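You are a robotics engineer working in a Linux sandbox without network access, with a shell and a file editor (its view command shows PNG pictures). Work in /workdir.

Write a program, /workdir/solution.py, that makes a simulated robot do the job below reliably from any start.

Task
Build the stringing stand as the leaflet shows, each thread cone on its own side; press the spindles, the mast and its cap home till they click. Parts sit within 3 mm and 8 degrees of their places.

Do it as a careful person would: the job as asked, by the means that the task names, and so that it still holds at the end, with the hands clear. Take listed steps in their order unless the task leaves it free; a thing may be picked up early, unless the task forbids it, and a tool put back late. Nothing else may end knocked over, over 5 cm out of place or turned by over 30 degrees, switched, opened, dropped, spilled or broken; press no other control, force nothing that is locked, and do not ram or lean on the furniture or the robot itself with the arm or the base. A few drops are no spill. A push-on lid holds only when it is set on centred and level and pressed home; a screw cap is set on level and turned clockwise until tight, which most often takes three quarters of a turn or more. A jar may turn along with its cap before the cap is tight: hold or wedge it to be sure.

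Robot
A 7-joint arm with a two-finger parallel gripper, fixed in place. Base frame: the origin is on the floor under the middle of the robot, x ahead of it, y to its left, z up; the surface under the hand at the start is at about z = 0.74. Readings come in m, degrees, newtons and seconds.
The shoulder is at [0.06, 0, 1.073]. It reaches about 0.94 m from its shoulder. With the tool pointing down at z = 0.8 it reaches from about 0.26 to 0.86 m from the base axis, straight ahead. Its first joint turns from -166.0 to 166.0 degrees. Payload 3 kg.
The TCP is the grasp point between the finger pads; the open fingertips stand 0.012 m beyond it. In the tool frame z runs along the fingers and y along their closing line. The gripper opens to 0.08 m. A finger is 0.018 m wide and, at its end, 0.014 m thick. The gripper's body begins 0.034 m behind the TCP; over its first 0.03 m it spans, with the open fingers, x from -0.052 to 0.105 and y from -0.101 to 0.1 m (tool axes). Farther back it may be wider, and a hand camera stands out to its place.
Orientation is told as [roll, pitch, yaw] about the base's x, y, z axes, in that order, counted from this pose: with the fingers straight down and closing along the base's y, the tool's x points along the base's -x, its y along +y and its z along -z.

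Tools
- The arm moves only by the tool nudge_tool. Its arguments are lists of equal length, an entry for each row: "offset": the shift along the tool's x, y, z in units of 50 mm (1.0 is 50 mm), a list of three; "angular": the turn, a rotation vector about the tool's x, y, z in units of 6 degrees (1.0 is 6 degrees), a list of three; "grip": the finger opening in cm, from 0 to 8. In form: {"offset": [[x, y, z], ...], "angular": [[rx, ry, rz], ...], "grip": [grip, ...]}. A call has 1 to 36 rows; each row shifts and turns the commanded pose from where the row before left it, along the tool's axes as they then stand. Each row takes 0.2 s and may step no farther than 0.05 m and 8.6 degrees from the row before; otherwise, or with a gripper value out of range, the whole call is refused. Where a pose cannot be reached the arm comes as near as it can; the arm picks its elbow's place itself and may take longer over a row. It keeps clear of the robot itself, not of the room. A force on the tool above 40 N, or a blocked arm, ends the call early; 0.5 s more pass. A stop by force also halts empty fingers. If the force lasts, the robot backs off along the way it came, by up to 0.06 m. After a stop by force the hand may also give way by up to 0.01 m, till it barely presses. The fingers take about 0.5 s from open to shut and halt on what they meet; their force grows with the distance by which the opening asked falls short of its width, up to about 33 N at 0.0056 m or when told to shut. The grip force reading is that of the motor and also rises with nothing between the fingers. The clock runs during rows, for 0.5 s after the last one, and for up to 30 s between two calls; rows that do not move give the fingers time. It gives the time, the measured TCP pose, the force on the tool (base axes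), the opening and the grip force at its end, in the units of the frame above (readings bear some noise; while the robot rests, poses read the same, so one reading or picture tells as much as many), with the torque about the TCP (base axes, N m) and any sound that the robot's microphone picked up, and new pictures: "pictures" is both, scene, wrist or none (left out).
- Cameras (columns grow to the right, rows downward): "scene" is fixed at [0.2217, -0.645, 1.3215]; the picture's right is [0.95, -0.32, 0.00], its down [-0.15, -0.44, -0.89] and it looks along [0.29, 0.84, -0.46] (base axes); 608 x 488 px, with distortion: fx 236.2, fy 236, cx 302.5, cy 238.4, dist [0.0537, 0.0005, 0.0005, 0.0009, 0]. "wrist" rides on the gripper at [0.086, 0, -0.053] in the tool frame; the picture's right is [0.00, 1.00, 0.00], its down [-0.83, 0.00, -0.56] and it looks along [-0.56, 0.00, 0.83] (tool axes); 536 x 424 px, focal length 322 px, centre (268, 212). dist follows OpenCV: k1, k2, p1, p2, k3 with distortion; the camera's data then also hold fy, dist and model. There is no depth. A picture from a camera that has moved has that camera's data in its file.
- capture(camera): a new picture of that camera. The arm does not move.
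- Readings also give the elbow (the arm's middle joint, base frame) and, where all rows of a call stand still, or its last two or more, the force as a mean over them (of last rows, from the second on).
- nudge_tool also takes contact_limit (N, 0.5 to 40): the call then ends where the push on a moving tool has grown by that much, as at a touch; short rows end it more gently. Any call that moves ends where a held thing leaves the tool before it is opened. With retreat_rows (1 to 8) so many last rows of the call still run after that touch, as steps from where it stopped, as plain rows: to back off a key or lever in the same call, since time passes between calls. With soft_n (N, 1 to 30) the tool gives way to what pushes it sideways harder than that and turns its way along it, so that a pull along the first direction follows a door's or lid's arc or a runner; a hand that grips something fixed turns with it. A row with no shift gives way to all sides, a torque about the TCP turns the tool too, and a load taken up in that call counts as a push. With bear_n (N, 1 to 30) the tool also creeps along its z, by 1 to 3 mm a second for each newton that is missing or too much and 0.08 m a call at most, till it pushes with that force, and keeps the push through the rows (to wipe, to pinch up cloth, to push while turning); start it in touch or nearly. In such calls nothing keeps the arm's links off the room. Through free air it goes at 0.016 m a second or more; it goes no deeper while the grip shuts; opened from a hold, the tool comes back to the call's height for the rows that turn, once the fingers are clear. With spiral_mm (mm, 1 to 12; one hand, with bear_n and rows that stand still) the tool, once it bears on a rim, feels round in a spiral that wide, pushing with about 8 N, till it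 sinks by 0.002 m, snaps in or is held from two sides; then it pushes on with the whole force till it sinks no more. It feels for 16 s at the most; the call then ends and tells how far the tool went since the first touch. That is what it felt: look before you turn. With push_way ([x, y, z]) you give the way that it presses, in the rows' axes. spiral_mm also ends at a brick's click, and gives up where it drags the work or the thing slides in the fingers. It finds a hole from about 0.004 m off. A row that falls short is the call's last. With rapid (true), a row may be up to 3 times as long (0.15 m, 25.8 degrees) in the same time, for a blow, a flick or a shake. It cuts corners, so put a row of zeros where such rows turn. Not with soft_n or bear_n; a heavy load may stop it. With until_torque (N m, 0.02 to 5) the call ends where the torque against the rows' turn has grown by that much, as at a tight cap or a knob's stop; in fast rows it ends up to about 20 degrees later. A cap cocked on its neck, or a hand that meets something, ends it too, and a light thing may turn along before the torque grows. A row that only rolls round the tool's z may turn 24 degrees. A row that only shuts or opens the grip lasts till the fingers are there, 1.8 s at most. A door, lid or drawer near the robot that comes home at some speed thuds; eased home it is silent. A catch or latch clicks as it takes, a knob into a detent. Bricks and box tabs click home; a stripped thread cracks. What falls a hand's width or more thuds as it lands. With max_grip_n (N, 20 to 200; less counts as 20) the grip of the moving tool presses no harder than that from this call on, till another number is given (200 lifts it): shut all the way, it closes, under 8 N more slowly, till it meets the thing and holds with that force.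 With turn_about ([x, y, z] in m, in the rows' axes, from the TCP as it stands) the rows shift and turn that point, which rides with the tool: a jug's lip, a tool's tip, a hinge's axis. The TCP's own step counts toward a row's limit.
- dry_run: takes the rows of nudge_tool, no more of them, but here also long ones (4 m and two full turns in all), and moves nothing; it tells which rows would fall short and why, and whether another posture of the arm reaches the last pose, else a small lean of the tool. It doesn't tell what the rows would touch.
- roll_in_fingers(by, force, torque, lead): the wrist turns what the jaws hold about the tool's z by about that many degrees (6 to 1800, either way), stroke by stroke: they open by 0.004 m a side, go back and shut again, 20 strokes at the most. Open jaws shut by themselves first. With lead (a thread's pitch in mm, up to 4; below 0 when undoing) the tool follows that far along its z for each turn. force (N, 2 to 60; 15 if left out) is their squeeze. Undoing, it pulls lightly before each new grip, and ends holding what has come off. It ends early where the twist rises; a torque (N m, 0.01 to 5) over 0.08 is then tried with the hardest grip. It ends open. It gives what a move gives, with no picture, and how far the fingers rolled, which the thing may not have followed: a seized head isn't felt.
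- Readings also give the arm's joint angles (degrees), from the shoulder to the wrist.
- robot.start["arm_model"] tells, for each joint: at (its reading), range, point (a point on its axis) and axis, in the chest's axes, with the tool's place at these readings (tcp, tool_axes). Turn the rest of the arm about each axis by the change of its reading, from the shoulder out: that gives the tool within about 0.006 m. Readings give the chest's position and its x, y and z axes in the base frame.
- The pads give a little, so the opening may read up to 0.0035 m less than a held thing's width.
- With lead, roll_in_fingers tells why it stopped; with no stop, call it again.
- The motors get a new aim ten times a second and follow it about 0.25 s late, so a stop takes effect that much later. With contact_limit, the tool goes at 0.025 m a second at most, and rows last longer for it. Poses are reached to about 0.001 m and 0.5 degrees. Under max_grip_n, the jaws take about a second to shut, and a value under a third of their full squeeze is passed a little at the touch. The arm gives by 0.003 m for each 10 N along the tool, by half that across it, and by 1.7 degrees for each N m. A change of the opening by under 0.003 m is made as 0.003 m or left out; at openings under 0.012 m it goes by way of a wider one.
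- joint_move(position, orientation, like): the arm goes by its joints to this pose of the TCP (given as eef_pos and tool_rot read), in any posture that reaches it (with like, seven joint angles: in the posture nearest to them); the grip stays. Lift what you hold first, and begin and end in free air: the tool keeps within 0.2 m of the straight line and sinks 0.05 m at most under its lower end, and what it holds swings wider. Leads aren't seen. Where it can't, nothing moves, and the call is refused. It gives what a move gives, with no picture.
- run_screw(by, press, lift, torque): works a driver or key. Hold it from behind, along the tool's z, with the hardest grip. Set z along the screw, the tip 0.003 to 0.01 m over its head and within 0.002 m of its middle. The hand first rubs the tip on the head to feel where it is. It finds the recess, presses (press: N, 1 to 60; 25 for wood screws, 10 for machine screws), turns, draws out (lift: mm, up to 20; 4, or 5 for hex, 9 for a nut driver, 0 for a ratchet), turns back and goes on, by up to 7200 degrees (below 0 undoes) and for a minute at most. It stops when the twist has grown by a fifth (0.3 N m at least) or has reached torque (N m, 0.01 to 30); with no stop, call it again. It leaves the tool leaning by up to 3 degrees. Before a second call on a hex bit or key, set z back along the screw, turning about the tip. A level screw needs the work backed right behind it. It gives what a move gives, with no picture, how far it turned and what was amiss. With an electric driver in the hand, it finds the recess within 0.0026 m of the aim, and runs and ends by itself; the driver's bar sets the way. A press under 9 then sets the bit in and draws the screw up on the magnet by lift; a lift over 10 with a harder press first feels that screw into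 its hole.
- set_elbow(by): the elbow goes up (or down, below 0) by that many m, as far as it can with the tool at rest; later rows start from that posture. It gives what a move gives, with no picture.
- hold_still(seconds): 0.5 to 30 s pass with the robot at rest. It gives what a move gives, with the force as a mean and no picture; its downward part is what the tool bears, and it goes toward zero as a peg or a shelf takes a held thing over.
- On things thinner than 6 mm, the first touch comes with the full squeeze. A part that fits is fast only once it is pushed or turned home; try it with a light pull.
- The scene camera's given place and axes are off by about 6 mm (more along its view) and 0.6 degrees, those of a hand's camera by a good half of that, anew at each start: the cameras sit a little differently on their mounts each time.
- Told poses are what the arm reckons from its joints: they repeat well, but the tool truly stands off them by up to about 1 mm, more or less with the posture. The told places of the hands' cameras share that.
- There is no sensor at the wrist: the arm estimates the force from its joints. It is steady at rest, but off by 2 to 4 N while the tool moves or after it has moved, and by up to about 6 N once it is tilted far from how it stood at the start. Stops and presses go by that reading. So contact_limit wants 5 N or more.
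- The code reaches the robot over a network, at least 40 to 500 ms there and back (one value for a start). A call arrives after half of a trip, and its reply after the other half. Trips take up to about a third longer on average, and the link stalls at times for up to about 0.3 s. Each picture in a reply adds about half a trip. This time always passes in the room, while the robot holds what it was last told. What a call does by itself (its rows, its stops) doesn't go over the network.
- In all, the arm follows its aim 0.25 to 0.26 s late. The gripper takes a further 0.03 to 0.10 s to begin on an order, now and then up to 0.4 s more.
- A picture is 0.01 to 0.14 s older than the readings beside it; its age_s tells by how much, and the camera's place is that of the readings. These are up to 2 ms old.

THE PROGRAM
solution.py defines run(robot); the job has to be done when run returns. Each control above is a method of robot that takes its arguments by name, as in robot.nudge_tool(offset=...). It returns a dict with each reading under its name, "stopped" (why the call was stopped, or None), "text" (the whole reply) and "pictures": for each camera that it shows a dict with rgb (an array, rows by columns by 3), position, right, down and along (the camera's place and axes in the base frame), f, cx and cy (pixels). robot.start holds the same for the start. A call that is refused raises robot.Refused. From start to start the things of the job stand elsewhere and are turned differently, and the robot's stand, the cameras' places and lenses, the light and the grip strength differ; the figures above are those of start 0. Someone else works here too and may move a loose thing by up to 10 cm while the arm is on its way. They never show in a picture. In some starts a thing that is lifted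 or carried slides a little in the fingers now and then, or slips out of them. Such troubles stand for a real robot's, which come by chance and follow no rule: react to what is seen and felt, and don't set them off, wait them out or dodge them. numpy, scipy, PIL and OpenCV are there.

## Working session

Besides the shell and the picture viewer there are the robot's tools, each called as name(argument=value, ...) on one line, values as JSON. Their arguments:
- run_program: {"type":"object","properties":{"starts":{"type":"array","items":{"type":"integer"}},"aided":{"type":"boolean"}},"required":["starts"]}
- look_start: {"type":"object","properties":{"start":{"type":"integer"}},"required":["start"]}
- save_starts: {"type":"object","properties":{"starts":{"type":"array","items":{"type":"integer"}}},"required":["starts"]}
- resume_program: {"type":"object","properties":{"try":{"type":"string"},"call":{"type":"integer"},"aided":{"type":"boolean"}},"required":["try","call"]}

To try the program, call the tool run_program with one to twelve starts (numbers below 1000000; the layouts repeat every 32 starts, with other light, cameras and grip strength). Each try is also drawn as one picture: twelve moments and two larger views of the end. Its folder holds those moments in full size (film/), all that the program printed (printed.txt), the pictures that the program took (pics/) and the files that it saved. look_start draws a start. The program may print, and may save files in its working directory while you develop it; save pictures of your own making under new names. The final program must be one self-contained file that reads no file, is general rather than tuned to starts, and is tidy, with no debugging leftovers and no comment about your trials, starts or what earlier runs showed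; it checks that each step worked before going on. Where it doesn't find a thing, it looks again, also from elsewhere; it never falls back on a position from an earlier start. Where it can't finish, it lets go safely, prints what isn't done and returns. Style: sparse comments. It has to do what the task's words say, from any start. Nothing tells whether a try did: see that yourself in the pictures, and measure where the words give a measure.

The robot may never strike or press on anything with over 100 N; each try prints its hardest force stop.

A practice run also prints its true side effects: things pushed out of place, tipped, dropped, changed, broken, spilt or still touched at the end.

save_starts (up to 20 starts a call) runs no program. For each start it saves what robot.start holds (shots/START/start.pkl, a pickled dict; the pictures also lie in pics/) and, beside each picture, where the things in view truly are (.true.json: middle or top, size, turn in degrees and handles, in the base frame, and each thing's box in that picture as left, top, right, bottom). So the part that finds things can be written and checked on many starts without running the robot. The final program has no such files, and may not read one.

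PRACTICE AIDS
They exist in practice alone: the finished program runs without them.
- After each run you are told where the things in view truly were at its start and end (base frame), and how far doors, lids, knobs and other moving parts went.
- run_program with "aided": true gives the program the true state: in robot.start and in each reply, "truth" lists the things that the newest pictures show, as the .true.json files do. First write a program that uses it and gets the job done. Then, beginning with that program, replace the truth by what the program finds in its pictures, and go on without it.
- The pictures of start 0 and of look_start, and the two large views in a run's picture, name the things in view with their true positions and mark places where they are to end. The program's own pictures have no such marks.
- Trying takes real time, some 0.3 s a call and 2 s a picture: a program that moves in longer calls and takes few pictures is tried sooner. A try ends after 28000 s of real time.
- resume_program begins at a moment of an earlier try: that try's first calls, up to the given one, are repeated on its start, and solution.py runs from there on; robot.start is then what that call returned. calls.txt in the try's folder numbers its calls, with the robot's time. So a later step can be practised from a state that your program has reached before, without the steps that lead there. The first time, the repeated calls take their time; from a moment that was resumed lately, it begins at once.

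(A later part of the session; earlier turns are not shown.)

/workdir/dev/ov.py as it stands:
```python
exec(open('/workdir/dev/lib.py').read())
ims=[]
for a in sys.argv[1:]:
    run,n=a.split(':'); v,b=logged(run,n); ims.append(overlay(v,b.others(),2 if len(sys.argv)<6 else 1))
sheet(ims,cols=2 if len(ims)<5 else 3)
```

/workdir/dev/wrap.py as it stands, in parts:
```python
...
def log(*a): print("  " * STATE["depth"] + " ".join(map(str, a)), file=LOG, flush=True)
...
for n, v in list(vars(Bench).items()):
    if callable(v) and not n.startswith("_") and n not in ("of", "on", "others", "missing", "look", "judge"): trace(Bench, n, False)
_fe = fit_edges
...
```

```bash
cd /workdir && export OMP_NUM_THREADS=1 && for s in 74 79 80; do echo == $s; grep -n "tell_ends\|find_fallen\|> relay\|> unblock\|> put_down" runs/024_start$s/log.txt | cut -c1-220 | sed -n 1,14p; done; echo; grep -n "DROP" -A130 runs/024_start81/log.txt | tail -130 | grep -v "travel\|^[0-9]*- *#.*w0.08 \|colour\|agreement\|check\|locate\|glance" | cut -c1-230 | head -40; python3 dev/ov.py 024_start74:124 024_start79:41 024_start80:45 024_start81:318
```

```text
== 74
261:          find_fallen (view27 view29 view31) spindle[0.4664 -0.5205 0.7400 y-146.8 t0.0] ([0.4427 -0.5423 0.7766 y45.1 t90.0] [0.4432 -0.5427 0.7686 y45.1 t90.0] [0.5152 -0.4640 0.7900 y47.1 t103.4] [0.5224 -0.4584 0
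342:          find_fallen (view34 view37 view40 view27 view29 view31) spindle[0.4421 -0.5437 0.7739 y-39.1 t89.6] ([0.4421 -0.5437 0.7739 y-39.1 t89.6] [0.5134 -0.4716 0.7752 y-50.6 t90.4] [0.4427 -0.5434 0.7726 y45.0 t9
343:          tell_ends (view34 view37 view40) (view27 view29 view31) spindle[0.4421 -0.5437 0.7739 y-39.1 t89.6] -> True s0.11
346:      > relay spindle[0.4425 -0.5433 0.7733 y-45.9 t90.2]
359:        > put_down spindle[0.4417 -0.5430 0.8029 y-46.0 t90.2] [0.3737 -0.3633 0.7400 y-49.2 t0.0]
435:          find_fallen (view58 view60 view62) spindle[0.3737 -0.3633 0.7400 y-49.2 t0.0] ([0.3738 -0.3631 0.7400 y0.0 t0.0] [0.3948 -0.4664 0.7568 y-129.9 t96.3] [0.4280 -0.4301 0.7466 y53.7 t90.0] [0.3812 -0.4919 0.7
516:          find_fallen (view65 view68 view71 view58 view60 view62) spindle[0.3739 -0.3635 0.7392 y-48.7 t0.2] ([0.3739 -0.3635 0.7392 y-48.7 t0.2] [0.3732 -0.3625 0.8433 y66.5 t179.8] [0.3739 -0.3630 0.7400 y-0.0 t0.0
517:          tell_ends (view65 view68 view71) (view58 view60 view62) spindle[0.3739 -0.3635 0.7392 y-48.7 t0.2] -> True s0.10
649:          find_fallen (view112 view114 view116) spindle[0.4205 -0.5533 0.7400 y-159.8 t0.0] ([0.4132 -0.5526 0.7466 y-32.2 t90.0] [0.4343 -0.6996 0.7566 y-133.0 t90.0] [0.4431 -0.6966 0.7466 y-132.3 t90.0] [0.4331 -0
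730:          find_fallen (view119 view122 view125 view112 view114 view116) spindle[0.4152 -0.5543 0.7463 y125.0 t91.6] ([0.4152 -0.5543 0.7463 y125.0 t91.6] [0.5005 -0.6074 0.7462 y-9.2 t88.4] [0.4141 -0.5527 0.7486 y-3
731:          tell_ends (view119 view122 view125) (view112 view114 view116) spindle[0.4152 -0.5543 0.7463 y125.0 t91.6] -> True s0.08
734:      > relay spindle[0.4150 -0.5531 0.7478 y-81.6 t89.9]
736:      > unblock spindle[0.4150 -0.5531 0.7478 y-81.6 t89.9]
797:          find_fallen (view128 view130 view132) spindle[0.4150 -0.5531 0.7478 y-81.6 t89.9] ([0.4121 -0.5534 0.7466 y-31.8 t90.0] [0.4129 -0.5531 0.7577 y148.1 t96.9] [0.4390 -0.7014 0.7479 y-135.8 t77.4] [0.4161 -0.
== 79
247:          find_fallen (view29 view31 view33) spindle[0.6628 -0.0453 0.7400 y-102.7 t0.0] ([0.8396 -0.1745 0.7466 y-87.1 t90.0] [0.8305 -0.1734 0.7606 y-86.9 t90.0] [0.8263 -0.1620 0.7661 y95.0 t95.9] [0.8307 -0.0957 
316:          find_fallen (view36 view39 view42 view29 view31 view33) spindle[0.8330 -0.0679 0.7485 y156.7 t89.7] ([0.8330 -0.0679 0.7485 y156.7 t89.7] [0.8279 0.0337 0.7471 y-150.7 t90.3] [0.8199 0.0295 0.7638 y98.1 t97
317:          tell_ends (view36 view39 view42) (view29 view31 view33) spindle[0.8330 -0.0679 0.7485 y156.7 t89.7] -> True s0.40
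320:      > relay spindle[0.8336 -0.0925 0.7494 y170.9 t89.3]
322:      > unblock spindle[0.8336 -0.0925 0.7494 y170.9 t89.3]
382:          find_fallen (view45 view47 view49) spindle[0.8336 -0.0925 0.7494 y170.9 t89.3] ([0.8293 -0.0922 0.7588 y-88.6 t96.3] [0.8340 -0.0809 0.7466 y92.7 t90.0] [0.8265 0.0158 0.7575 y93.8 t96.8] [0.8320 -0.0979 0.
427:          find_fallen (view52 view55 view58 view45 view47 view49) spindle[0.8297 -0.0011 0.7478 y-111.5 t88.8] ([0.8297 -0.0011 0.7478 y-111.5 t88.8] [0.8346 -0.1019 0.7486 y116.7 t91.2] [0.8341 -0.0894 0.7466 y92.9 
428:          tell_ends (view52 view55 view58) (view45 view47 view49) spindle[0.8297 -0.0011 0.7478 y-111.5 t88.8] -> True s0.36
431:      > relay spindle[0.8253 -0.0065 0.7661 y94.1 t104.2]
433:      > unblock spindle[0.8253 -0.0065 0.7661 y94.1 t104.2]
483:          find_fallen (view61 view63 view65) spindle[0.8253 -0.0065 0.7661 y94.1 t104.2] ([0.8333 -0.1869 0.7606 y-87.0 t90.0] [0.8319 -0.0927 0.7526 y92.6 t90.0] [0.8346 -0.0890 0.7466 y92.6 t90.0] [0.8343 -0.0769 0
534:          find_fallen (view68 view71 view74 view61 view63 view65) spindle[0.8249 -0.0005 0.7662 y95.6 t104.2] ([0.8249 -0.0005 0.7662 y95.6 t104.2] [0.8346 -0.0989 0.7589 y90.4 t97.6] [0.8336 -0.0820 0.7466 y92.8 t90
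535:          tell_ends (view68 view71 view74) (view61 view63 view65) spindle[0.8249 -0.0005 0.7662 y95.6 t104.2] -> True s0.60
538:      > relay spindle[0.8280 0.0114 0.7672 y94.2 t98.0]
== 80
231:          find_fallen (view33 view35 view37) spindle[0.6491 -0.1633 0.7400 y-89.1 t0.0] ([0.8099 -0.0627 0.7661 y93.7 t95.9] [0.8238 -0.1653 0.7486 y91.5 t90.0] [0.8168 -0.1593 0.7586 y90.8 t90.0] [0.8102 -0.0766 0.7
270:          find_fallen (view40 view43 view46 view33 view35 view37) spindle[0.8236 -0.1625 0.7487 y66.3 t89.4] ([0.8236 -0.1625 0.7487 y66.3 t89.4] [0.8210 -0.0607 0.7476 y-63.1 t90.6] [0.8213 -0.0704 0.7466 y-88.6 t90
271:          tell_ends (view40 view43 view46) (view33 view35 view37) spindle[0.8236 -0.1625 0.7487 y66.3 t89.4] -> True s0.17
274:      > relay spindle[0.8141 -0.0849 0.7565 y95.7 t90.6]
276:      > unblock spindle[0.8141 -0.0849 0.7565 y95.7 t90.6]
328:          find_fallen (view49 view51 view53) spindle[0.8141 -0.0849 0.7565 y95.7 t90.6] ([0.8161 -0.0731 0.7586 y-88.5 t90.0] [0.8189 -0.1535 0.7566 y91.2 t90.0] [0.8128 -0.0449 0.7628 y93.6 t96.3] [0.8165 -0.1711 0.
385:          find_fallen (view56 view59 view62 view49 view51 view53) spindle[0.8211 -0.1748 0.7571 y-92.6 t98.5] ([0.8211 -0.1748 0.7571 y-92.6 t98.5] [0.8228 -0.0736 0.7462 y93.4 t88.4] [0.8192 -0.1860 0.7466 y88.1 t90
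386:          tell_ends (view56 view59 view62) (view49 view51 view53) spindle[0.8211 -0.1748 0.7571 y-92.6 t98.5] -> True s0.59
389:      > relay spindle[0.8142 -0.0800 0.7577 y106.2 t91.4]
391:      > unblock spindle[0.8142 -0.0800 0.7577 y106.2 t91.4]
461:          find_fallen (view65 view67 view69) spindle[0.8142 -0.0800 0.7577 y106.2 t91.4] ([0.8219 -0.0749 0.7466 y-88.8 t90.0] [0.8129 -0.0791 0.7668 y93.0 t96.3] [0.8116 -0.0632 0.7668 y94.0 t96.3] [0.8126 -0.0439 0
506:          find_fallen (view72 view75 view78 view65 view67 view69) spindle[0.8199 -0.0808 0.7525 y113.7 t91.2] ([0.8199 -0.0808 0.7525 y113.7 t91.2] [0.8229 -0.1816 0.7559 y96.1 t95.8] [0.8238 -0.1669 0.7466 y91.5 t90
507:          tell_ends (view72 view75 view78) (view65 view67 view69) spindle[0.8199 -0.0808 0.7525 y113.7 t91.2] -> True s0.32
510:      > relay spindle[0.8166 -0.1752 0.7567 y-16.4 t91.1]

1075-    #298 t708.1 x3 [0.7005, -0.155, 0.9564] [0.3, 0.1, 52.3] F[-0.9, -1.1, -0.4] w0.0362 j3=13.9 j5=-7.5  heard: thud
1076-    #299 t709.9 x6 [0.7008, -0.1553, 0.9754] [-0.2, 0.0, 52.3] F[-0.8, -0.5, -0.8] w0.0 j3=14.0 j5=-7.2 
1077-    !! Trouble mount it slipped in the fingers
1078-  > recover it slipped in the fingers
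1079-    #300 t712.6 x6 [0.7005, -0.155, 1.025] [0.2, 0.1, 52.3] F[-0.5, -1.9, 0.3] w0.0 j3=14.3 j5=-6.0 
1080-  > mount mast cap
1081-    > fetch mast cap
1082-      > make_room mast cap
1083-      choose mast cap -> (cap[0.7025 -0.1531 0.7400 y25.7 t0.0] (0.7025 -0.1531 0.7589 y178.6 p-25.0)) s0.48
1084-      > review cap[0.7025 -0.1531 0.7400 y25.7 t0.0]
1085-        > retrace cap[0.7025 -0.1531 0.7400 y25.7 t0.0]
1087-            #301 t719.2 x12 [0.6442, -0.1391, 1.1294] [0.0, 14.9, -13.4] F[-0.4, -0.6, 0.6] w0.0797 j3=6.4 j5=-1.7 
1089-            #303 t722.7 x12 [0.7019, -0.1528, 1.1001] [-0.2, 15.2, 66.7] F[0.1, 0.5, 0.3] w0.0797 j3=16.0 j5=-21.0 
1091-            #305 t728.1 x21 [0.7022, -0.1532, 1.0997] [0.1, 15.3, -73.8] F[-0.2, -0.3, 1.1] w0.0797 j3=-0.4 j5=13.0 
1096-          sightings (view302 view304 view306) cap[0.7025 -0.1531 0.7400 y25.7 t0.0] [ 0.7025 -0.1531  0.7493] 0.18 -> ([0.6927 -0.1110 0.7600 y-20.6 t90.0] [0.5620 -0.1020 0.7540 y-179.5 t90.0] [0.5435 -0.1033 0.7540 y0.4 t90
1137-          find_fallen (view302 view304 view306) cap[0.7025 -0.1531 0.7400 y25.7 t0.0] ([0.6927 -0.1110 0.7600 y-20.6 t90.0] [0.5620 -0.1020 0.7540 y-179.5 t90.0] [0.5435 -0.1033 0.7540 y0.4 t90.0] [0.6901 -0.1167 0.7840 y-0.9
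1139-            #307 t737.8 x13 [0.6937, -0.1204, 0.9134] [-0.3, 15.1, -10.6] F[-0.7, 0.0, 0.0] w0.0797 j3=8.2 j5=-5.2 
1140-            #308 t738.7 x1 [0.6952, -0.1201, 0.9147] [0.2, 15.0, -10.4] F[-0.4, -0.6, 0.6] w0.0797 j3=8.4 j5=-4.8 
1142-            #310 t743.0 x15 [0.6946, -0.1201, 0.9737] [0.0, 14.9, 69.1] F[-0.4, 0.5, -0.3] w0.0797 j3=16.4 j5=-24.2 
1143-            #311 t743.9 x1 [0.6946, -0.1197, 0.9739] [0.2, 14.9, 69.1] F[-0.4, 0.6, -0.2] w0.0797 j3=16.4 j5=-24.1 
1145-            #313 t749.6 x23 [0.6941, -0.1206, 0.9737] [-0.1, 14.7, -70.8] F[-0.2, 0.4, 0.7] w0.0797 j3=2.3 j5=12.2 
1146-            #314 t750.5 x1 [0.6951, -0.1199, 0.9736] [0.3, 15.0, -70.5] F[-0.2, 0.0, 0.7] w0.0797 j3=2.4 j5=12.6 
1147-          sightings (view309 view312 view315) cap[0.6854 -0.1201 0.7840 y159.8 t90.2] [ 0.6947 -0.1201  0.784 ] 0.03 0.03193 -> ([0.6899 -0.1152 0.7520 y-15.6 t90.0] [0.7075 -0.1205 0.7520 y163.4 t90.0] [0.6993 -0.1161 0.7400
1202-          find_fallen (view309 view312 view315 view302 view304 view306) cap[0.6854 -0.1201 0.7840 y159.8 t90.2] ([0.6854 -0.1201 0.7840 y159.8 t90.2] [0.7040 -0.1200 0.7840 y21.1 t89.8] [0.6899 -0.1152 0.7520 y-15.6 t90.0] [0
1203-          tell_ends (view309 view312 view315) (view302 view304 view306) cap[0.6854 -0.1201 0.7840 y159.8 t90.2] -> True s0.20
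1204-        < TrueTraceback (most recent call last):
  File "/workdir/dev/ov.py", line 4, in <module>
    run,n=a.split(':'); v,b=logged(run,n); ims.append(overlay(v,b.others(),2 if len(sys.argv)<6 else 1))
                            ~~~~~~^^^^^^^
  File "<string>", line 27, in logged
IndexError: list index out of range
```

View /workdir/tmp/a.png

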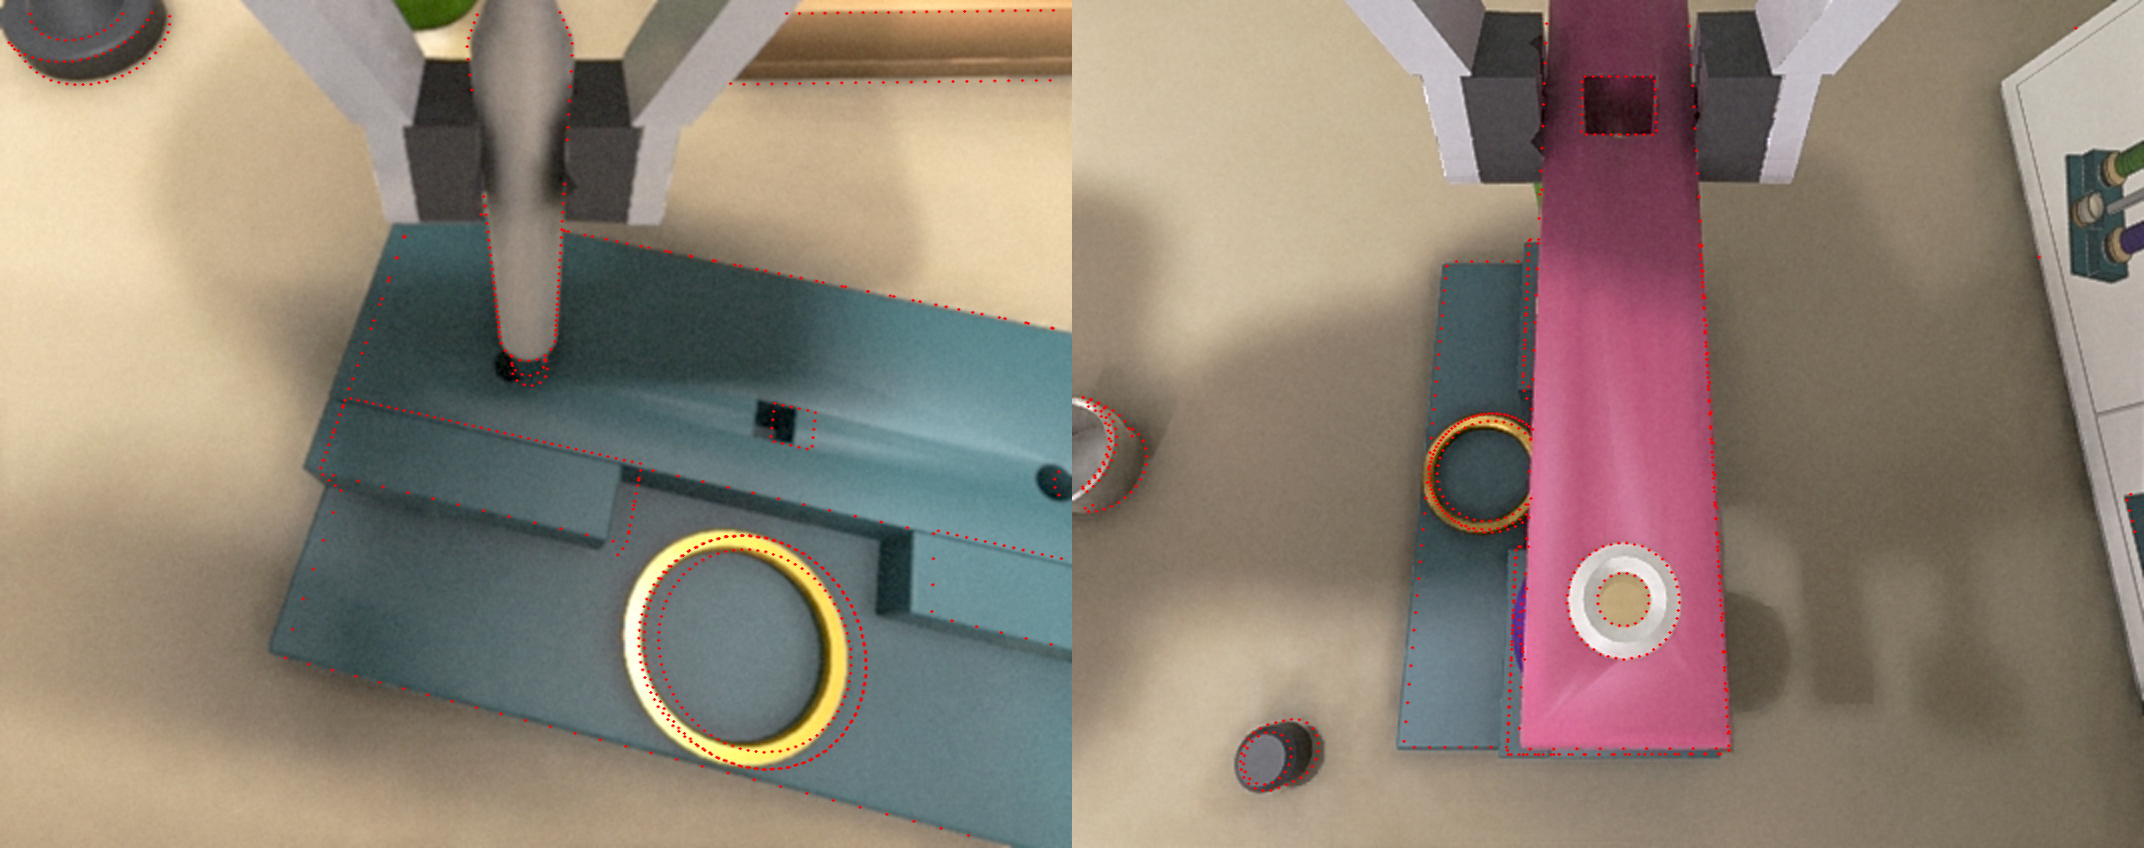

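```bash
cd /workdir && export OMP_NUM_THREADS=1 && sed -i 's/"missing", "look", "judge")/"missing", "look", "judge", "colour", "agreement", "sightings")/' dev/wrap.py && python3 dev/ov.py 024_start74:128 024_start79:45 024_start80:49 024_start81:319;  sed -n 1204,1225p runs/024_start81/log.txt | cut -c1-220
```

```text
        < True
      choose mast cap -> (cap[0.6910 -0.1137 0.7518 y148.2 t92.7] None) s0.20
      > relay cap[0.6910 -0.1137 0.7518 y148.2 t92.7]
        > pick cap[0.6910 -0.1137 0.7518 y148.2 t92.7] (0.7053 -0.1222 0.7557 y167.4 p-25.0)
          > take_hold cap[0.6910 -0.1137 0.7518 y148.2 t92.7] (0.7053 -0.1222 0.7557 y167.4 p-25.0)
            > travel (0.7053 -0.1222 0.7938 y167.4 p-25.0)
              #316 t783.4 x36 [0.7162, -0.1235, 0.9694] [0.2, -17.8, 126.2] F[0.3, -0.2, 0.6] w0.0429 j3=34.5 j5=-9.2 
              #317 t786.3 x11 [0.7054, -0.1223, 0.8441] [-0.1, -25.2, 167.2] F[-1.0, -0.3, 0.4] w0.0429 j3=32.9 j5=-24.2 
              #318 t789.5 x12 [0.7053, -0.1221, 0.7932] [-0.1, -25.1, 167.2] F[-0.9, -0.3, -0.2] w0.0429 j3=32.7 j5=-26.7 
            fit_near view319 cap[0.6910 -0.1137 0.7518 y148.2 t92.7] -> (0.4502 [0.6906 -0.1123 0.7518 y144.2 t92.7]) s0.45
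            #320 t792.1 x9 [0.7046, -0.1217, 0.7747] [0.1, -24.7, 163.6] F[-1.6, 0.7, 1.1] w0.0426 j3=32.0 j5=-26.0 stopped in row 7: the force on the tool changed by as much as was asked; the commanded pos
            !! Trouble take_hold the fingers met something
  > recover the fingers met something
    #321 t794.0 x6 [0.7047, -0.122, 0.8241] [0.0, -24.6, 163.7] F[-2.2, -0.3, -0.9] w0.0429 j3=33.4 j5=-24.4 
  > mount mast cap
    > fetch mast cap
      > make_room mast cap
      choose mast cap -> (cap[0.6910 -0.1137 0.7518 y148.2 t92.7] None) s0.45
      > review cap[0.6910 -0.1137 0.7518 y148.2 t92.7]
        > retrace cap[0.6910 -0.1137 0.7518 y148.2 t92.7]
          > travel (0.6400 -0.1075 1.1300 y-10.5 p15.0)
            #322 t802.2 x35 [0.6408, -0.1086, 1.1303] [0.0, 15.1, -10.6] F[-0.5, -2.0, 0.7] w0.0797 j3=22.5 j5=-5.6 
```

View /workdir/tmp/a.png

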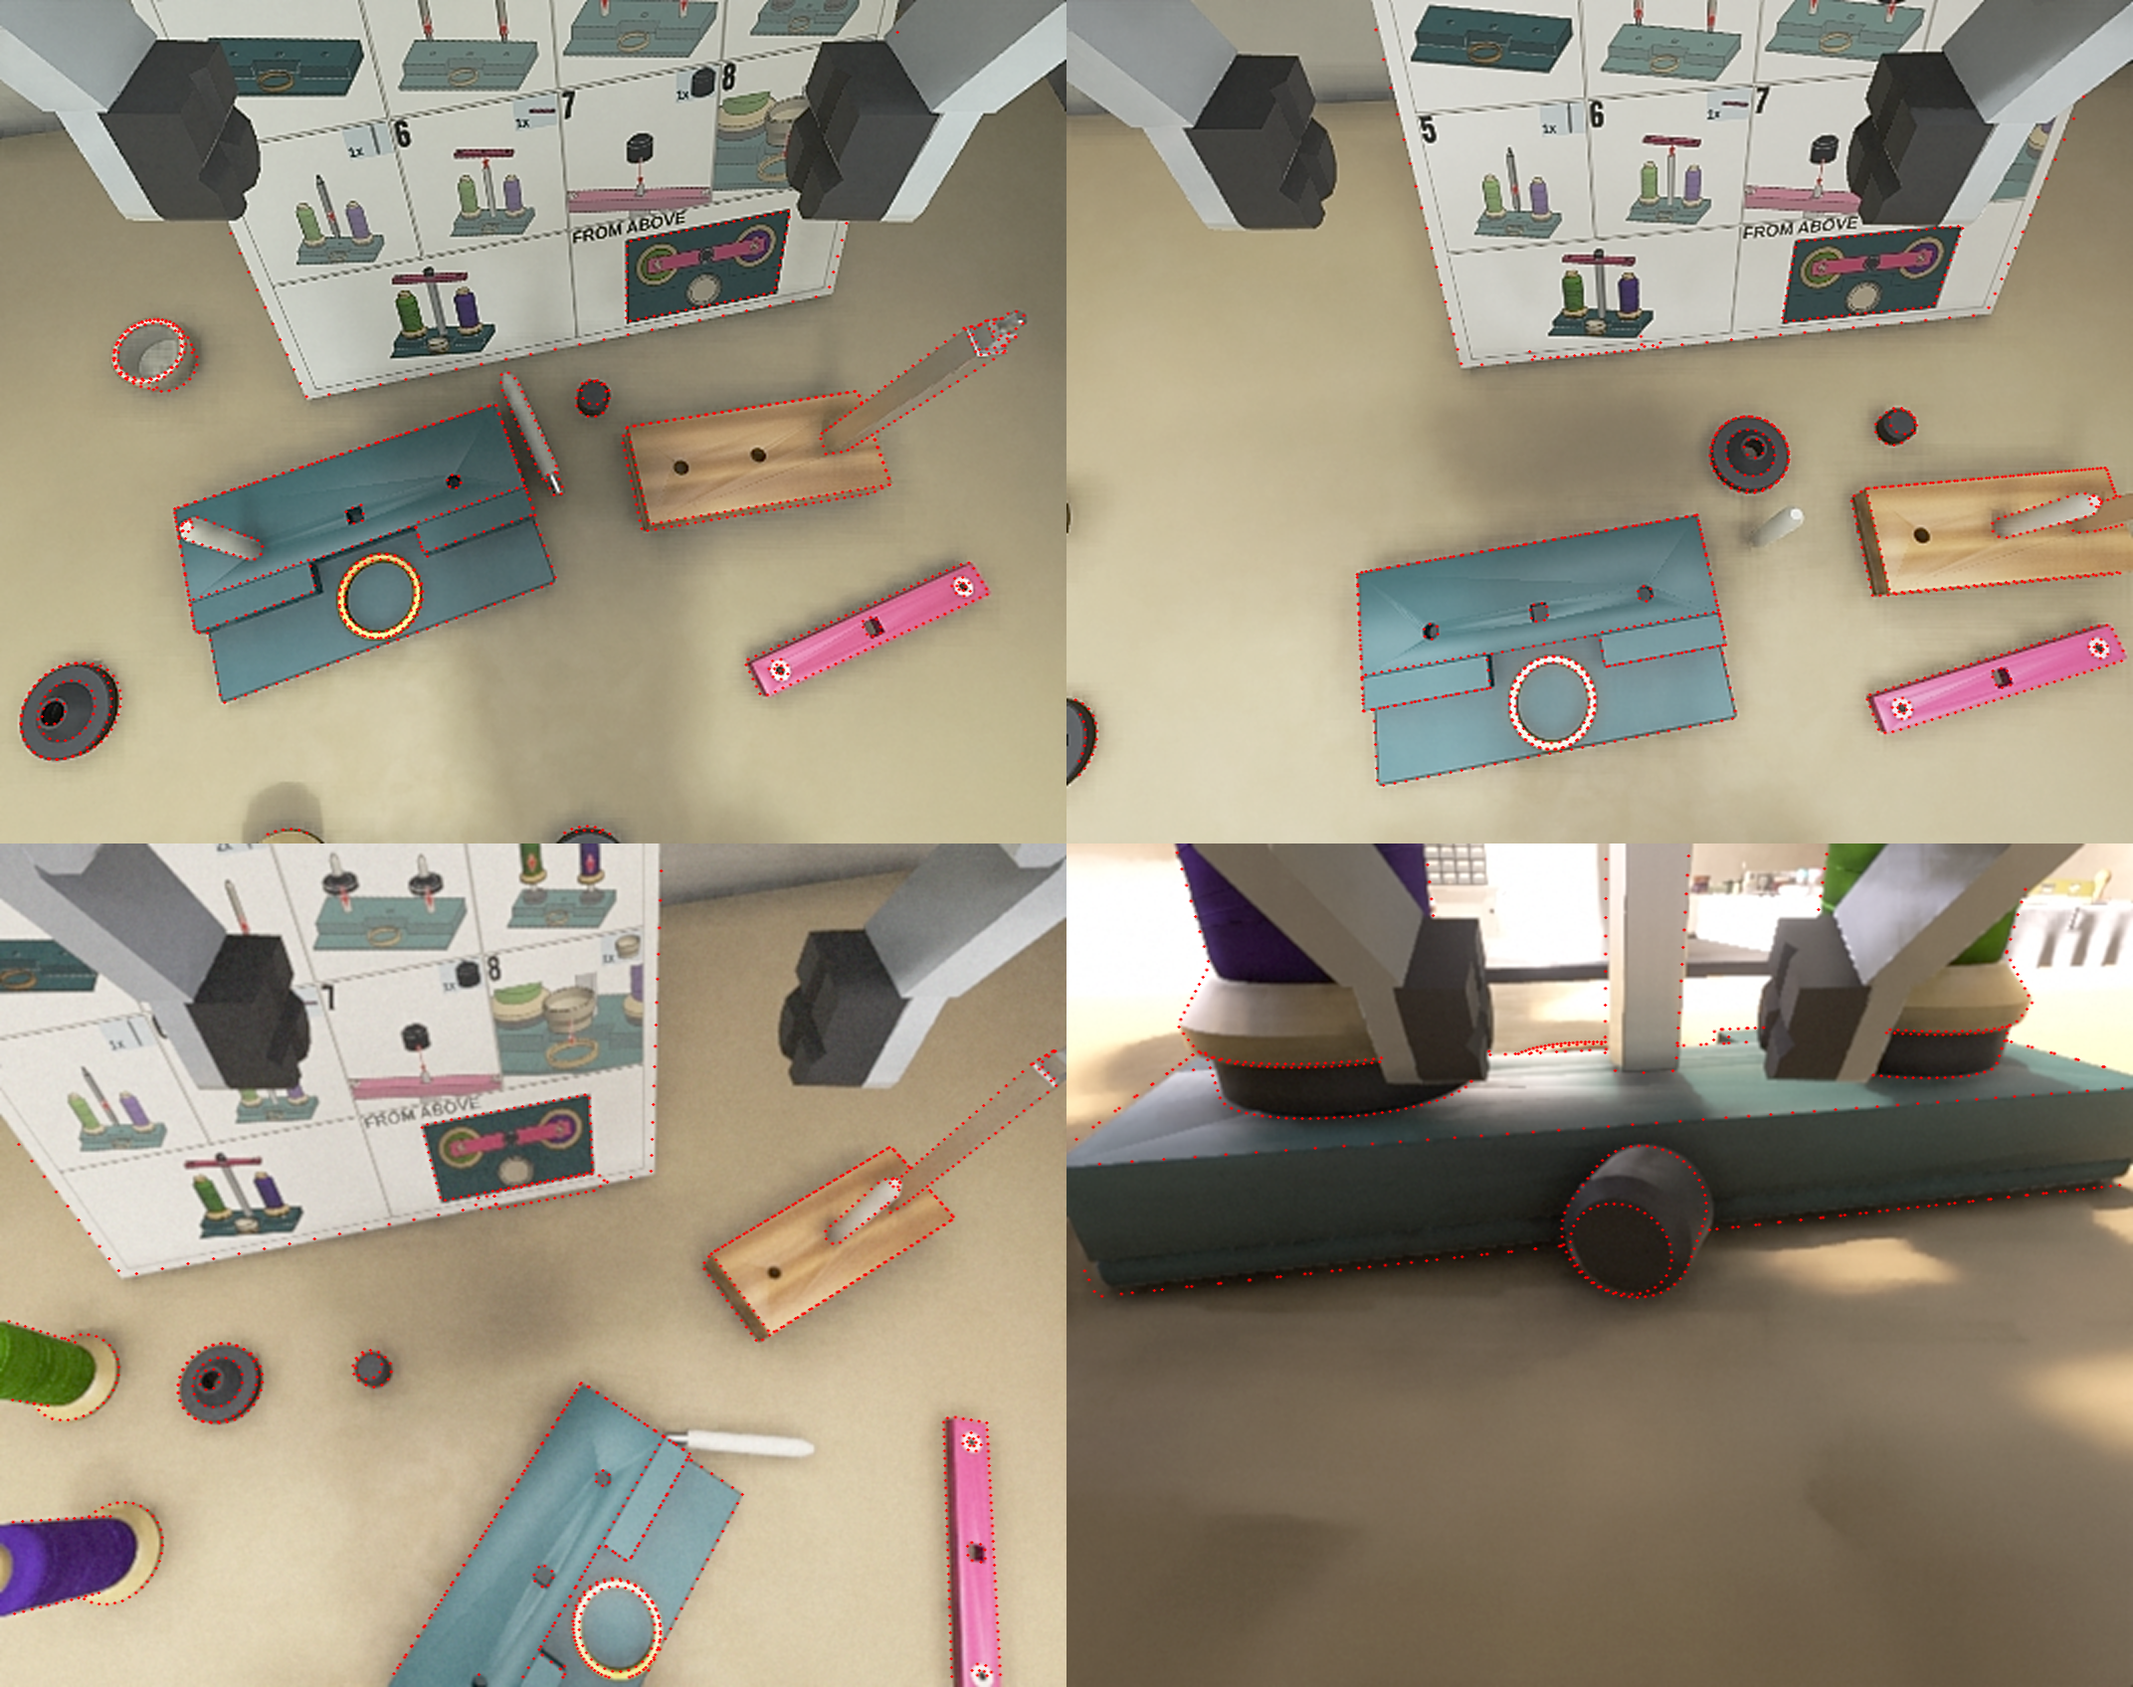

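```bash
cd /workdir && cat > dev/lg.sh <<'E'
#!/bin/sh
# lg.sh run from to : condensed log
awk -v a=$2 -v b=$3 '{ if (match($0,/#[0-9]+ t/)) n=substr($0,RSTART+1,RLENGTH-3)+0; if (n>=a && n<=b) print }' runs/$1/log.txt | grep -v " colour \| agreement \| sightings \| check \| locate \|> glance\|find_fallen\|> travel\|^ *< True" | awk '!( /#[0-9]+ t/ && /w0.0(8|79)/ && !/stopped|heard/ )' | sed 's/^ *//; s/ j3=.* j5=[-0-9.]*//; s/the force on the tool//' | cut -c1-${4:-170}
E
chmod +x dev/lg.sh; dev/lg.sh 024_start118 14 46; echo ======; dev/lg.sh 024_start127 14 30
```

```text
> take_hold base[0.4376 -0.0572 0.7400 y-81.6 t0.0] (0.4698 -0.0525 0.7715 y-81.6 p20.0)
fit_near view19 base[0.4376 -0.0572 0.7400 y-81.6 t0.0] -> (0.5895 [0.4384 -0.0574 0.7400 y-81.7 t0.0]) s0.59
#22 t85.1 x2 [0.4703, -0.0529, 0.7719] [0.0, 19.7, -81.6] F[1.0, -0.3, 1.1] w0.065 
#23 t93.0 x36 [0.4748, -0.1727, 0.772] [-0.1, 20.5, -82.1] F[0.2, 12.3, 0.4] w0.065 
#24 t95.7 x9 [0.4711, -0.2119, 0.7742] [0.0, 20.3, -81.8] F[2.0, 11.6, -2.9] w0.065 
> release base[0.4389 -0.2160 0.7423 y-81.8 t0.6] [0.4389 -0.2160 0.7400 y-81.8 t0.0] None
#25 t97.5 x2 [0.4711, -0.2118, 0.7742] [0.0, 20.3, -81.8] F[0.2, -0.1, 0.1] w0.077 
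#26 t99.2 x5 [0.4702, -0.2179, 0.8143] [0.3, 19.8, -81.2] F[-0.9, -0.4, -1.2] w0.077 
> review base[0.4389 -0.2160 0.7400 y-81.8 t0.0]
#27 t102.5 x12 [0.4252, -0.2072, 1.1298] [-0.2, 15.0, -29.9] F[0.9, -0.9, -0.2] w0.077 
> review arm[0.5599 -0.1875 0.7400 y89.2 t0.0]
#29 t105.3 x3 [0.5043, -0.1661, 1.1305] [0.1, 15.2, -20.3] F[-0.7, -1.5, 0.0] w0.077 
> relay arm[0.5601 -0.1868 0.7400 y89.1 t0.0]
> pick arm[0.5601 -0.1868 0.7400 y89.1 t0.0] (0.5601 -0.1868 0.7565 y-90.9 p20.0)
> take_hold arm[0.5601 -0.1868 0.7400 y89.1 t0.0] (0.5601 -0.1868 0.7565 y-90.9 p20.0)
#31 t111.3 x15 [0.5599, -0.1882, 0.8442] [0.1, 19.9, -90.8] F[0.3, -0.3, 1.4] w0.0439 
#32 t114.2 x11 [0.5597, -0.1864, 0.7941] [0.1, 19.9, -90.8] F[-1.2, -0.6, 1.2] w0.0439 
fit_near view33 arm[0.5601 -0.1868 0.7400 y89.1 t0.0] -> (0.7549 [0.5603 -0.1871 0.7400 y89.1 t0.0]) s0.75
#34 t117.3 x9 [0.5603, -0.1868, 0.7582] [-0.3, 20.2, -90.9] F[0.1, -0.6, 1.4] w0.0439 
#35 t118.2 x1 [0.5602, -0.1868, 0.7567] [-0.3, 20.2, -90.9] F[0.0, -0.2, 1.0] w0.0439 
#36 t119.5 x2 [0.5602, -0.1869, 0.7567] [-0.3, 20.2, -90.9] F[0.1, -0.4, 1.0] w0.0215 
#37 t120.9 x4 [0.5602, -0.1863, 0.7866] [-0.3, 20.2, -90.9] F[-0.1, -0.5, -2.5] w0.0215 
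> put_down arm[0.5601 -0.1865 0.7699 y89.2 t0.3] [0.4023 -0.5408 0.7400 y-57.7 t0.0]
fit_held view38 arm[0.5601 -0.1865 0.7699 y89.2 t0.3] -> 0.6974 s0.70
#39 t126.9 x19 [0.4047, -0.5377, 0.8629] [-1.2, 19.1, -59.0] F[0.6, 7.8, -9.5] w0.0215 stopped in row 19:  passed its limit at 64 N (the readings are from a
!! Trouble travel the arm was stopped on its way
> recover the arm was stopped on its way
#40 t128.8 x6 [0.4046, -0.5372, 0.913] [0.0, 19.3, -58.8] F[0.1, -0.7, -1.9] w0.0215 
> mount spindle for the lime cone
> review base[0.4385 -0.2156 0.7400 y-82.0 t0.0]
#41 t131.8 x11 [0.4241, -0.2077, 1.1302] [-0.1, 15.2, -29.8] F[-0.5, -1.7, -1.9] w0.0215 
find_again view42 base[0.4385 -0.2156 0.7400 y-82.0 t0.0] -> False s0.03
#43 t135.9 x12 [0.4777, -0.2377, 1.1] [-0.2, 14.9, 50.2] F[0.3, 0.8, -1.0] w0.0215 
find_again view44 base[0.4385 -0.2156 0.7400 y-82.0 t0.0] -> True s0.31
#45 t141.5 x14 [0.4586, -0.1541, 0.9636] [0.2, 39.1, -42.1] F[0.0, -1.3, 0.3] w0.0215 
DROP arm[0.4548 -0.1505 0.9479 y137.7 t18.5]
#46 t142.8 x3 [0.4524, -0.1388, 0.9352] [0.0, 39.4, -62.5] F[-0.1, -1.9, 0.8] w0.0334  heard: thud
======
> take_hold base[0.6519 0.4603 0.7400 y109.9 t0.0] (0.6213 0.4492 0.7710 y109.9 p15.0)
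fit_near view19 base[0.6519 0.4603 0.7400 y109.9 t0.0] -> (0.4577 [0.6516 0.4609 0.7400 y109.7 t0.0]) s0.46
#22 t91.8 x2 [0.6209, 0.4497, 0.7705] [0.4, 14.9, 109.7] F[1.1, 1.0, 0.1] w0.0651 
#23 t98.5 x29 [0.546, 0.3863, 0.7729] [-0.2, 14.8, 120.0] F[9.8, 7.5, -4.7] w0.0651 
> release base[0.5741 0.4028 0.7425 y120.1 t0.2] [0.5741 0.4028 0.7400 y120.1 t0.0] None
#24 t101.3 x2 [0.5455, 0.3858, 0.7729] [0.1, 14.8, 120.0] F[1.9, 0.7, -0.5] w0.077 
#25 t103.3 x5 [0.5441, 0.3842, 0.8121] [0.1, 14.8, 120.0] F[0.3, 0.6, 2.5] w0.077 
> review base[0.5741 0.4028 0.7400 y120.1 t0.0]
#26 t107.5 x15 [0.5253, 0.3659, 1.1298] [-0.3, 14.8, 38.0] F[0.0, -0.2, -0.3] w0.077 
choose spindle for the lime cone -> (spindle[0.7478 0.2808 0.7530 y-11.5 t0.0] (0.7478 0.2808 0.8320 y124.2 p15.0)) s0.61
> review block[0.8017 0.2699 0.7400 y-11.5 t0.0]
#28 t112.7 x6 [0.643, 0.2122, 1.1287] [0.3, 15.1, 20.1] F[-0.1, 0.3, 0.6] w0.077 
choose spindle for the lime cone -> (spindle[0.7474 0.2820 0.7530 y-11.5 t0.0] (0.7474 0.2820 0.8320 y124.3 p15.0)) s0.53
> pick spindle[0.7474 0.2820 0.7530 y-11.5 t0.0] (0.7474 0.2820 0.8320 y124.3 p15.0)
> take_hold spindle[0.7474 0.2820 0.7530 y-11.5 t0.0] (0.7474 0.2820 0.8320 y124.3 p15.0)
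#30 t119.9 x15 [0.749, 0.2816, 0.8879] [0.0, 15.2, 124.3] F[1.3, -0.7, 0.9] w0.0351 
```

```bash
cd /workdir && grep -n "tell_ends\|> relay\|> unblock\|> put_down\|> release\|Trouble\|DROP\|> take_hold" runs/024_start76/log.txt | sed 's/(view[a-z0-9 ]*)//g; s/: */: /' | awk -F: '$1>600' | cut -c1-170 | head -90
```

```text
601: DROP violet[0.4789 0.4624 0.8807 y-0.0 t0.3]
604: !! Trouble mount it slipped in the fingers
749: tell_ends   violet[0.4725 0.4555 0.7405 y1.1 t0.8] -> True s0.08
753: > take_hold violet[0.4719 0.4545 0.7397 y2.9 t0.4] (0.4715 0.4542 0.8307 y41.8 p15.0)
780: > release violet[0.4104 0.1777 0.7772 y5.8 t0.3] [0.0700 0.0200 0.0370 y0.0 t0.0] base[0.4511 0.2387 0.7400 y-139.9 t0.0]
799: > take_hold mast[0.8365 0.2716 0.7510 y-12.9 t0.0] (0.8365 0.2716 0.9210 y167.1 p20.0)
810: DROP mast[0.5045 0.2151 0.8760 y-99.6 t0.3]
813: !! Trouble mount it slipped in the fingers
958: tell_ends   mast[0.5069 0.1943 0.7741 y-1.3 t98.6] -> True s0.08
961: > relay mast[0.5055 0.1948 0.7721 y63.5 t97.9]
963: > take_hold mast[0.5055 0.1948 0.7721 y63.5 t97.9] (0.4560 0.1118 0.7681 y77.3 p-35.0)
972: !! Trouble take_hold the grip missed
1117: tell_ends   mast[0.4951 0.1902 0.7771 y60.3 t99.0] -> True s0.07
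1120: > relay mast[0.4960 0.1942 0.7729 y68.3 t98.1]
1122: > take_hold mast[0.4960 0.1942 0.7729 y68.3 t98.1] (0.4635 0.1033 0.7684 y82.3 p-35.0)
1132: > put_down mast[0.4776 0.2054 0.8029 y82.8 t98.2] [0.5361 0.0609 0.7400 y7.3 t0.0]
1139: > release mast[0.5361 0.0612 0.7365 y-172.7 t0.4] [0.5361 0.0609 0.7400 y7.3 t0.0] None
1278: tell_ends   mast[0.5457 0.0609 0.7494 y-91.6 t89.5] -> True s0.11
1281: > relay mast[0.5477 0.0618 0.7484 y87.9 t90.1]
1283: > take_hold mast[0.5477 0.0618 0.7484 y87.9 t90.1] (0.3786 0.0448 0.7551 y185.7 p5.0)
1295: > put_down mast[0.5468 0.0608 0.7780 y-100.4 t90.0] [0.6183 0.3283 0.7473 y129.3 t90.0]
1302: > release mast[0.6182 0.3288 0.7467 y148.0 t89.8] [0.6183 0.3283 0.7473 y129.3 t90.0] None
1445: tell_ends   mast[0.6185 0.3292 0.7497 y19.2 t90.6] -> True s0.15
1448: > relay mast[0.6186 0.3297 0.7453 y45.0 t89.4]
1450: > take_hold mast[0.6186 0.3297 0.7453 y45.0 t89.4] (0.5108 0.4611 0.7563 y129.3 p40.0)
1461: > put_down mast[0.6189 0.3318 0.7745 y154.9 t89.4] [0.4934 0.4709 0.7400 y47.4 t0.0]
1468: > release mast[0.4916 0.4700 0.7381 y137.4 t1.0] [0.4934 0.4709 0.7400 y47.4 t0.0] None
1580: tell_ends   mast[0.5386 0.6888 0.7523 y-75.5 t89.3] -> True s0.23
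1583: > relay mast[0.6608 0.5742 0.7505 y68.5 t89.3]
1585: > unblock mast[0.6608 0.5742 0.7505 y68.5 t89.3]
1587: !! Trouble fetch the hand can't get at it
1728: tell_ends   mast[0.6591 0.5731 0.7515 y48.5 t89.4] -> True s0.45
1731: > relay mast[0.5082 0.7172 0.7524 y-134.2 t90.0]
1733: > unblock mast[0.5082 0.7172 0.7524 y-134.2 t90.0]
1735: !! Trouble fetch the hand can't get at it
1865: tell_ends   mast[0.6218 0.6031 0.7422 y43.1 t88.8] -> False s0.26
1999: tell_ends   mast[0.5065 0.7150 0.7544 y48.5 t90.6] -> True s0.50
2002: > relay mast[0.5082 0.7173 0.7526 y-134.8 t90.1]
2004: > unblock mast[0.5082 0.7173 0.7526 y-134.8 t90.1]
2006: !! Trouble fetch the hand can't get at it
2145: tell_ends   mast[0.4770 0.4781 0.7494 y-73.5 t91.8] -> True s0.11
2148: > relay mast[0.4786 0.4778 0.7457 y60.2 t90.0]
2150: > take_hold mast[0.4786 0.4778 0.7457 y60.2 t90.0] (0.3310 0.5622 0.7551 y150.2 p40.0)
2161: > put_down mast[0.4776 0.4788 0.7758 y74.0 t89.9] [0.4345 0.4688 0.7400 y51.4 t0.0]
2168: > release mast[0.4349 0.4694 0.7380 y141.2 t0.3] [0.4345 0.4688 0.7400 y51.4 t0.0] None
2310: tell_ends   mast[0.4322 0.4734 0.7493 y69.1 t92.1] -> True s0.08
2313: > relay mast[0.4303 0.4745 0.7445 y44.4 t89.4]
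2315: > take_hold mast[0.4303 0.4745 0.7445 y44.4 t89.4] (0.5068 0.4141 0.7559 y153.7 p-25.0)
2326: > put_down mast[0.4144 0.4587 0.7732 y-24.4 t88.9] [0.4929 0.4714 0.7400 y47.4 t0.0]
2333: > release mast[0.5743 0.1304 0.7458 y-51.4 t89.6] [0.5731 0.1305 0.7473 y-86.6 t90.0] None
2472: tell_ends   mast[0.5752 0.1265 0.7487 y10.1 t90.2] -> True s0.15
2475: > relay mast[0.5752 0.1267 0.7446 y-5.2 t89.3]
2477: > take_hold mast[0.5752 0.1267 0.7446 y-5.2 t89.3] (0.5861 -0.0429 0.7561 y-86.3 p40.0)
2488: > put_down mast[0.5737 0.1253 0.7745 y-80.6 t89.2] [0.5791 0.0310 0.7400 y3.4 t0.0]
2496: > release mast[0.5792 0.0305 0.7397 y93.0 t0.2] [0.5791 0.0310 0.7400 y3.4 t0.0] None
2635: tell_ends   mast[0.5793 0.0522 0.7537 y-43.0 t87.5] -> True s0.08
2638: > relay mast[0.5794 0.0555 0.7446 y-6.9 t89.1]
2640: > take_hold mast[0.5794 0.0555 0.7446 y-6.9 t89.1] (0.5878 -0.1143 0.7568 y-87.1 p40.0)
2651: > put_down mast[0.5779 0.0551 0.7736 y-71.6 t88.9] [0.5791 0.0304 0.7400 y3.3 t0.0]
2659: > release mast[0.5803 0.0297 0.7380 y92.9 t0.3] [0.5791 0.0304 0.7400 y3.3 t0.0] None
2789: tell_ends   mast[0.5817 0.0355 0.7387 y92.4 t0.2] -> True s0.06
2793: > take_hold mast[0.5811 0.0352 0.7391 y92.8 t0.2] (0.5804 0.0351 0.9091 y2.8 p15.0)
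2827: > release mast[0.4646 0.2235 0.7487 y130.0 t0.4] [0.0000 0.0200 0.0090 y0.0 t0.0] base[0.4514 0.2387 0.7400 y-139.9 t0.0]
2846: > take_hold arm[0.6717 0.1927 0.7400 y165.0 t0.0] (0.6717 0.1927 0.7555 y-15.0 p10.0)
2876: > release arm[0.4642 0.2241 0.9270 y-140.0 t0.3] [0.0000 0.0200 0.1870 y0.0 t0.0] base[0.4513 0.2391 0.7400 y-140.0 t0.0]
2896: > take_hold cap[0.3348 0.4026 0.7400 y0.0 t0.0] (0.3348 0.4026 0.7585 y73.7 p20.0)
2930: > release cap[0.4642 0.2239 0.9379 y-32.6 t0.3] [0.0000 0.0200 0.1990 y0.0 t0.0] base[0.4512 0.2393 0.7400 y-140.0 t0.0]
2948: > take_hold cup[0.3887 0.6046 0.7400 y0.0 t0.0] (0.3887 0.6046 0.7665 y139.5 p50.0)
2978: > release cup[0.4271 0.2653 0.7471 y-7.7 t0.4] [0.0000 -0.0350 0.0060 y0.0 t0.0] base[0.4498 0.2383 0.7400 y-140.0 t0.0]
```

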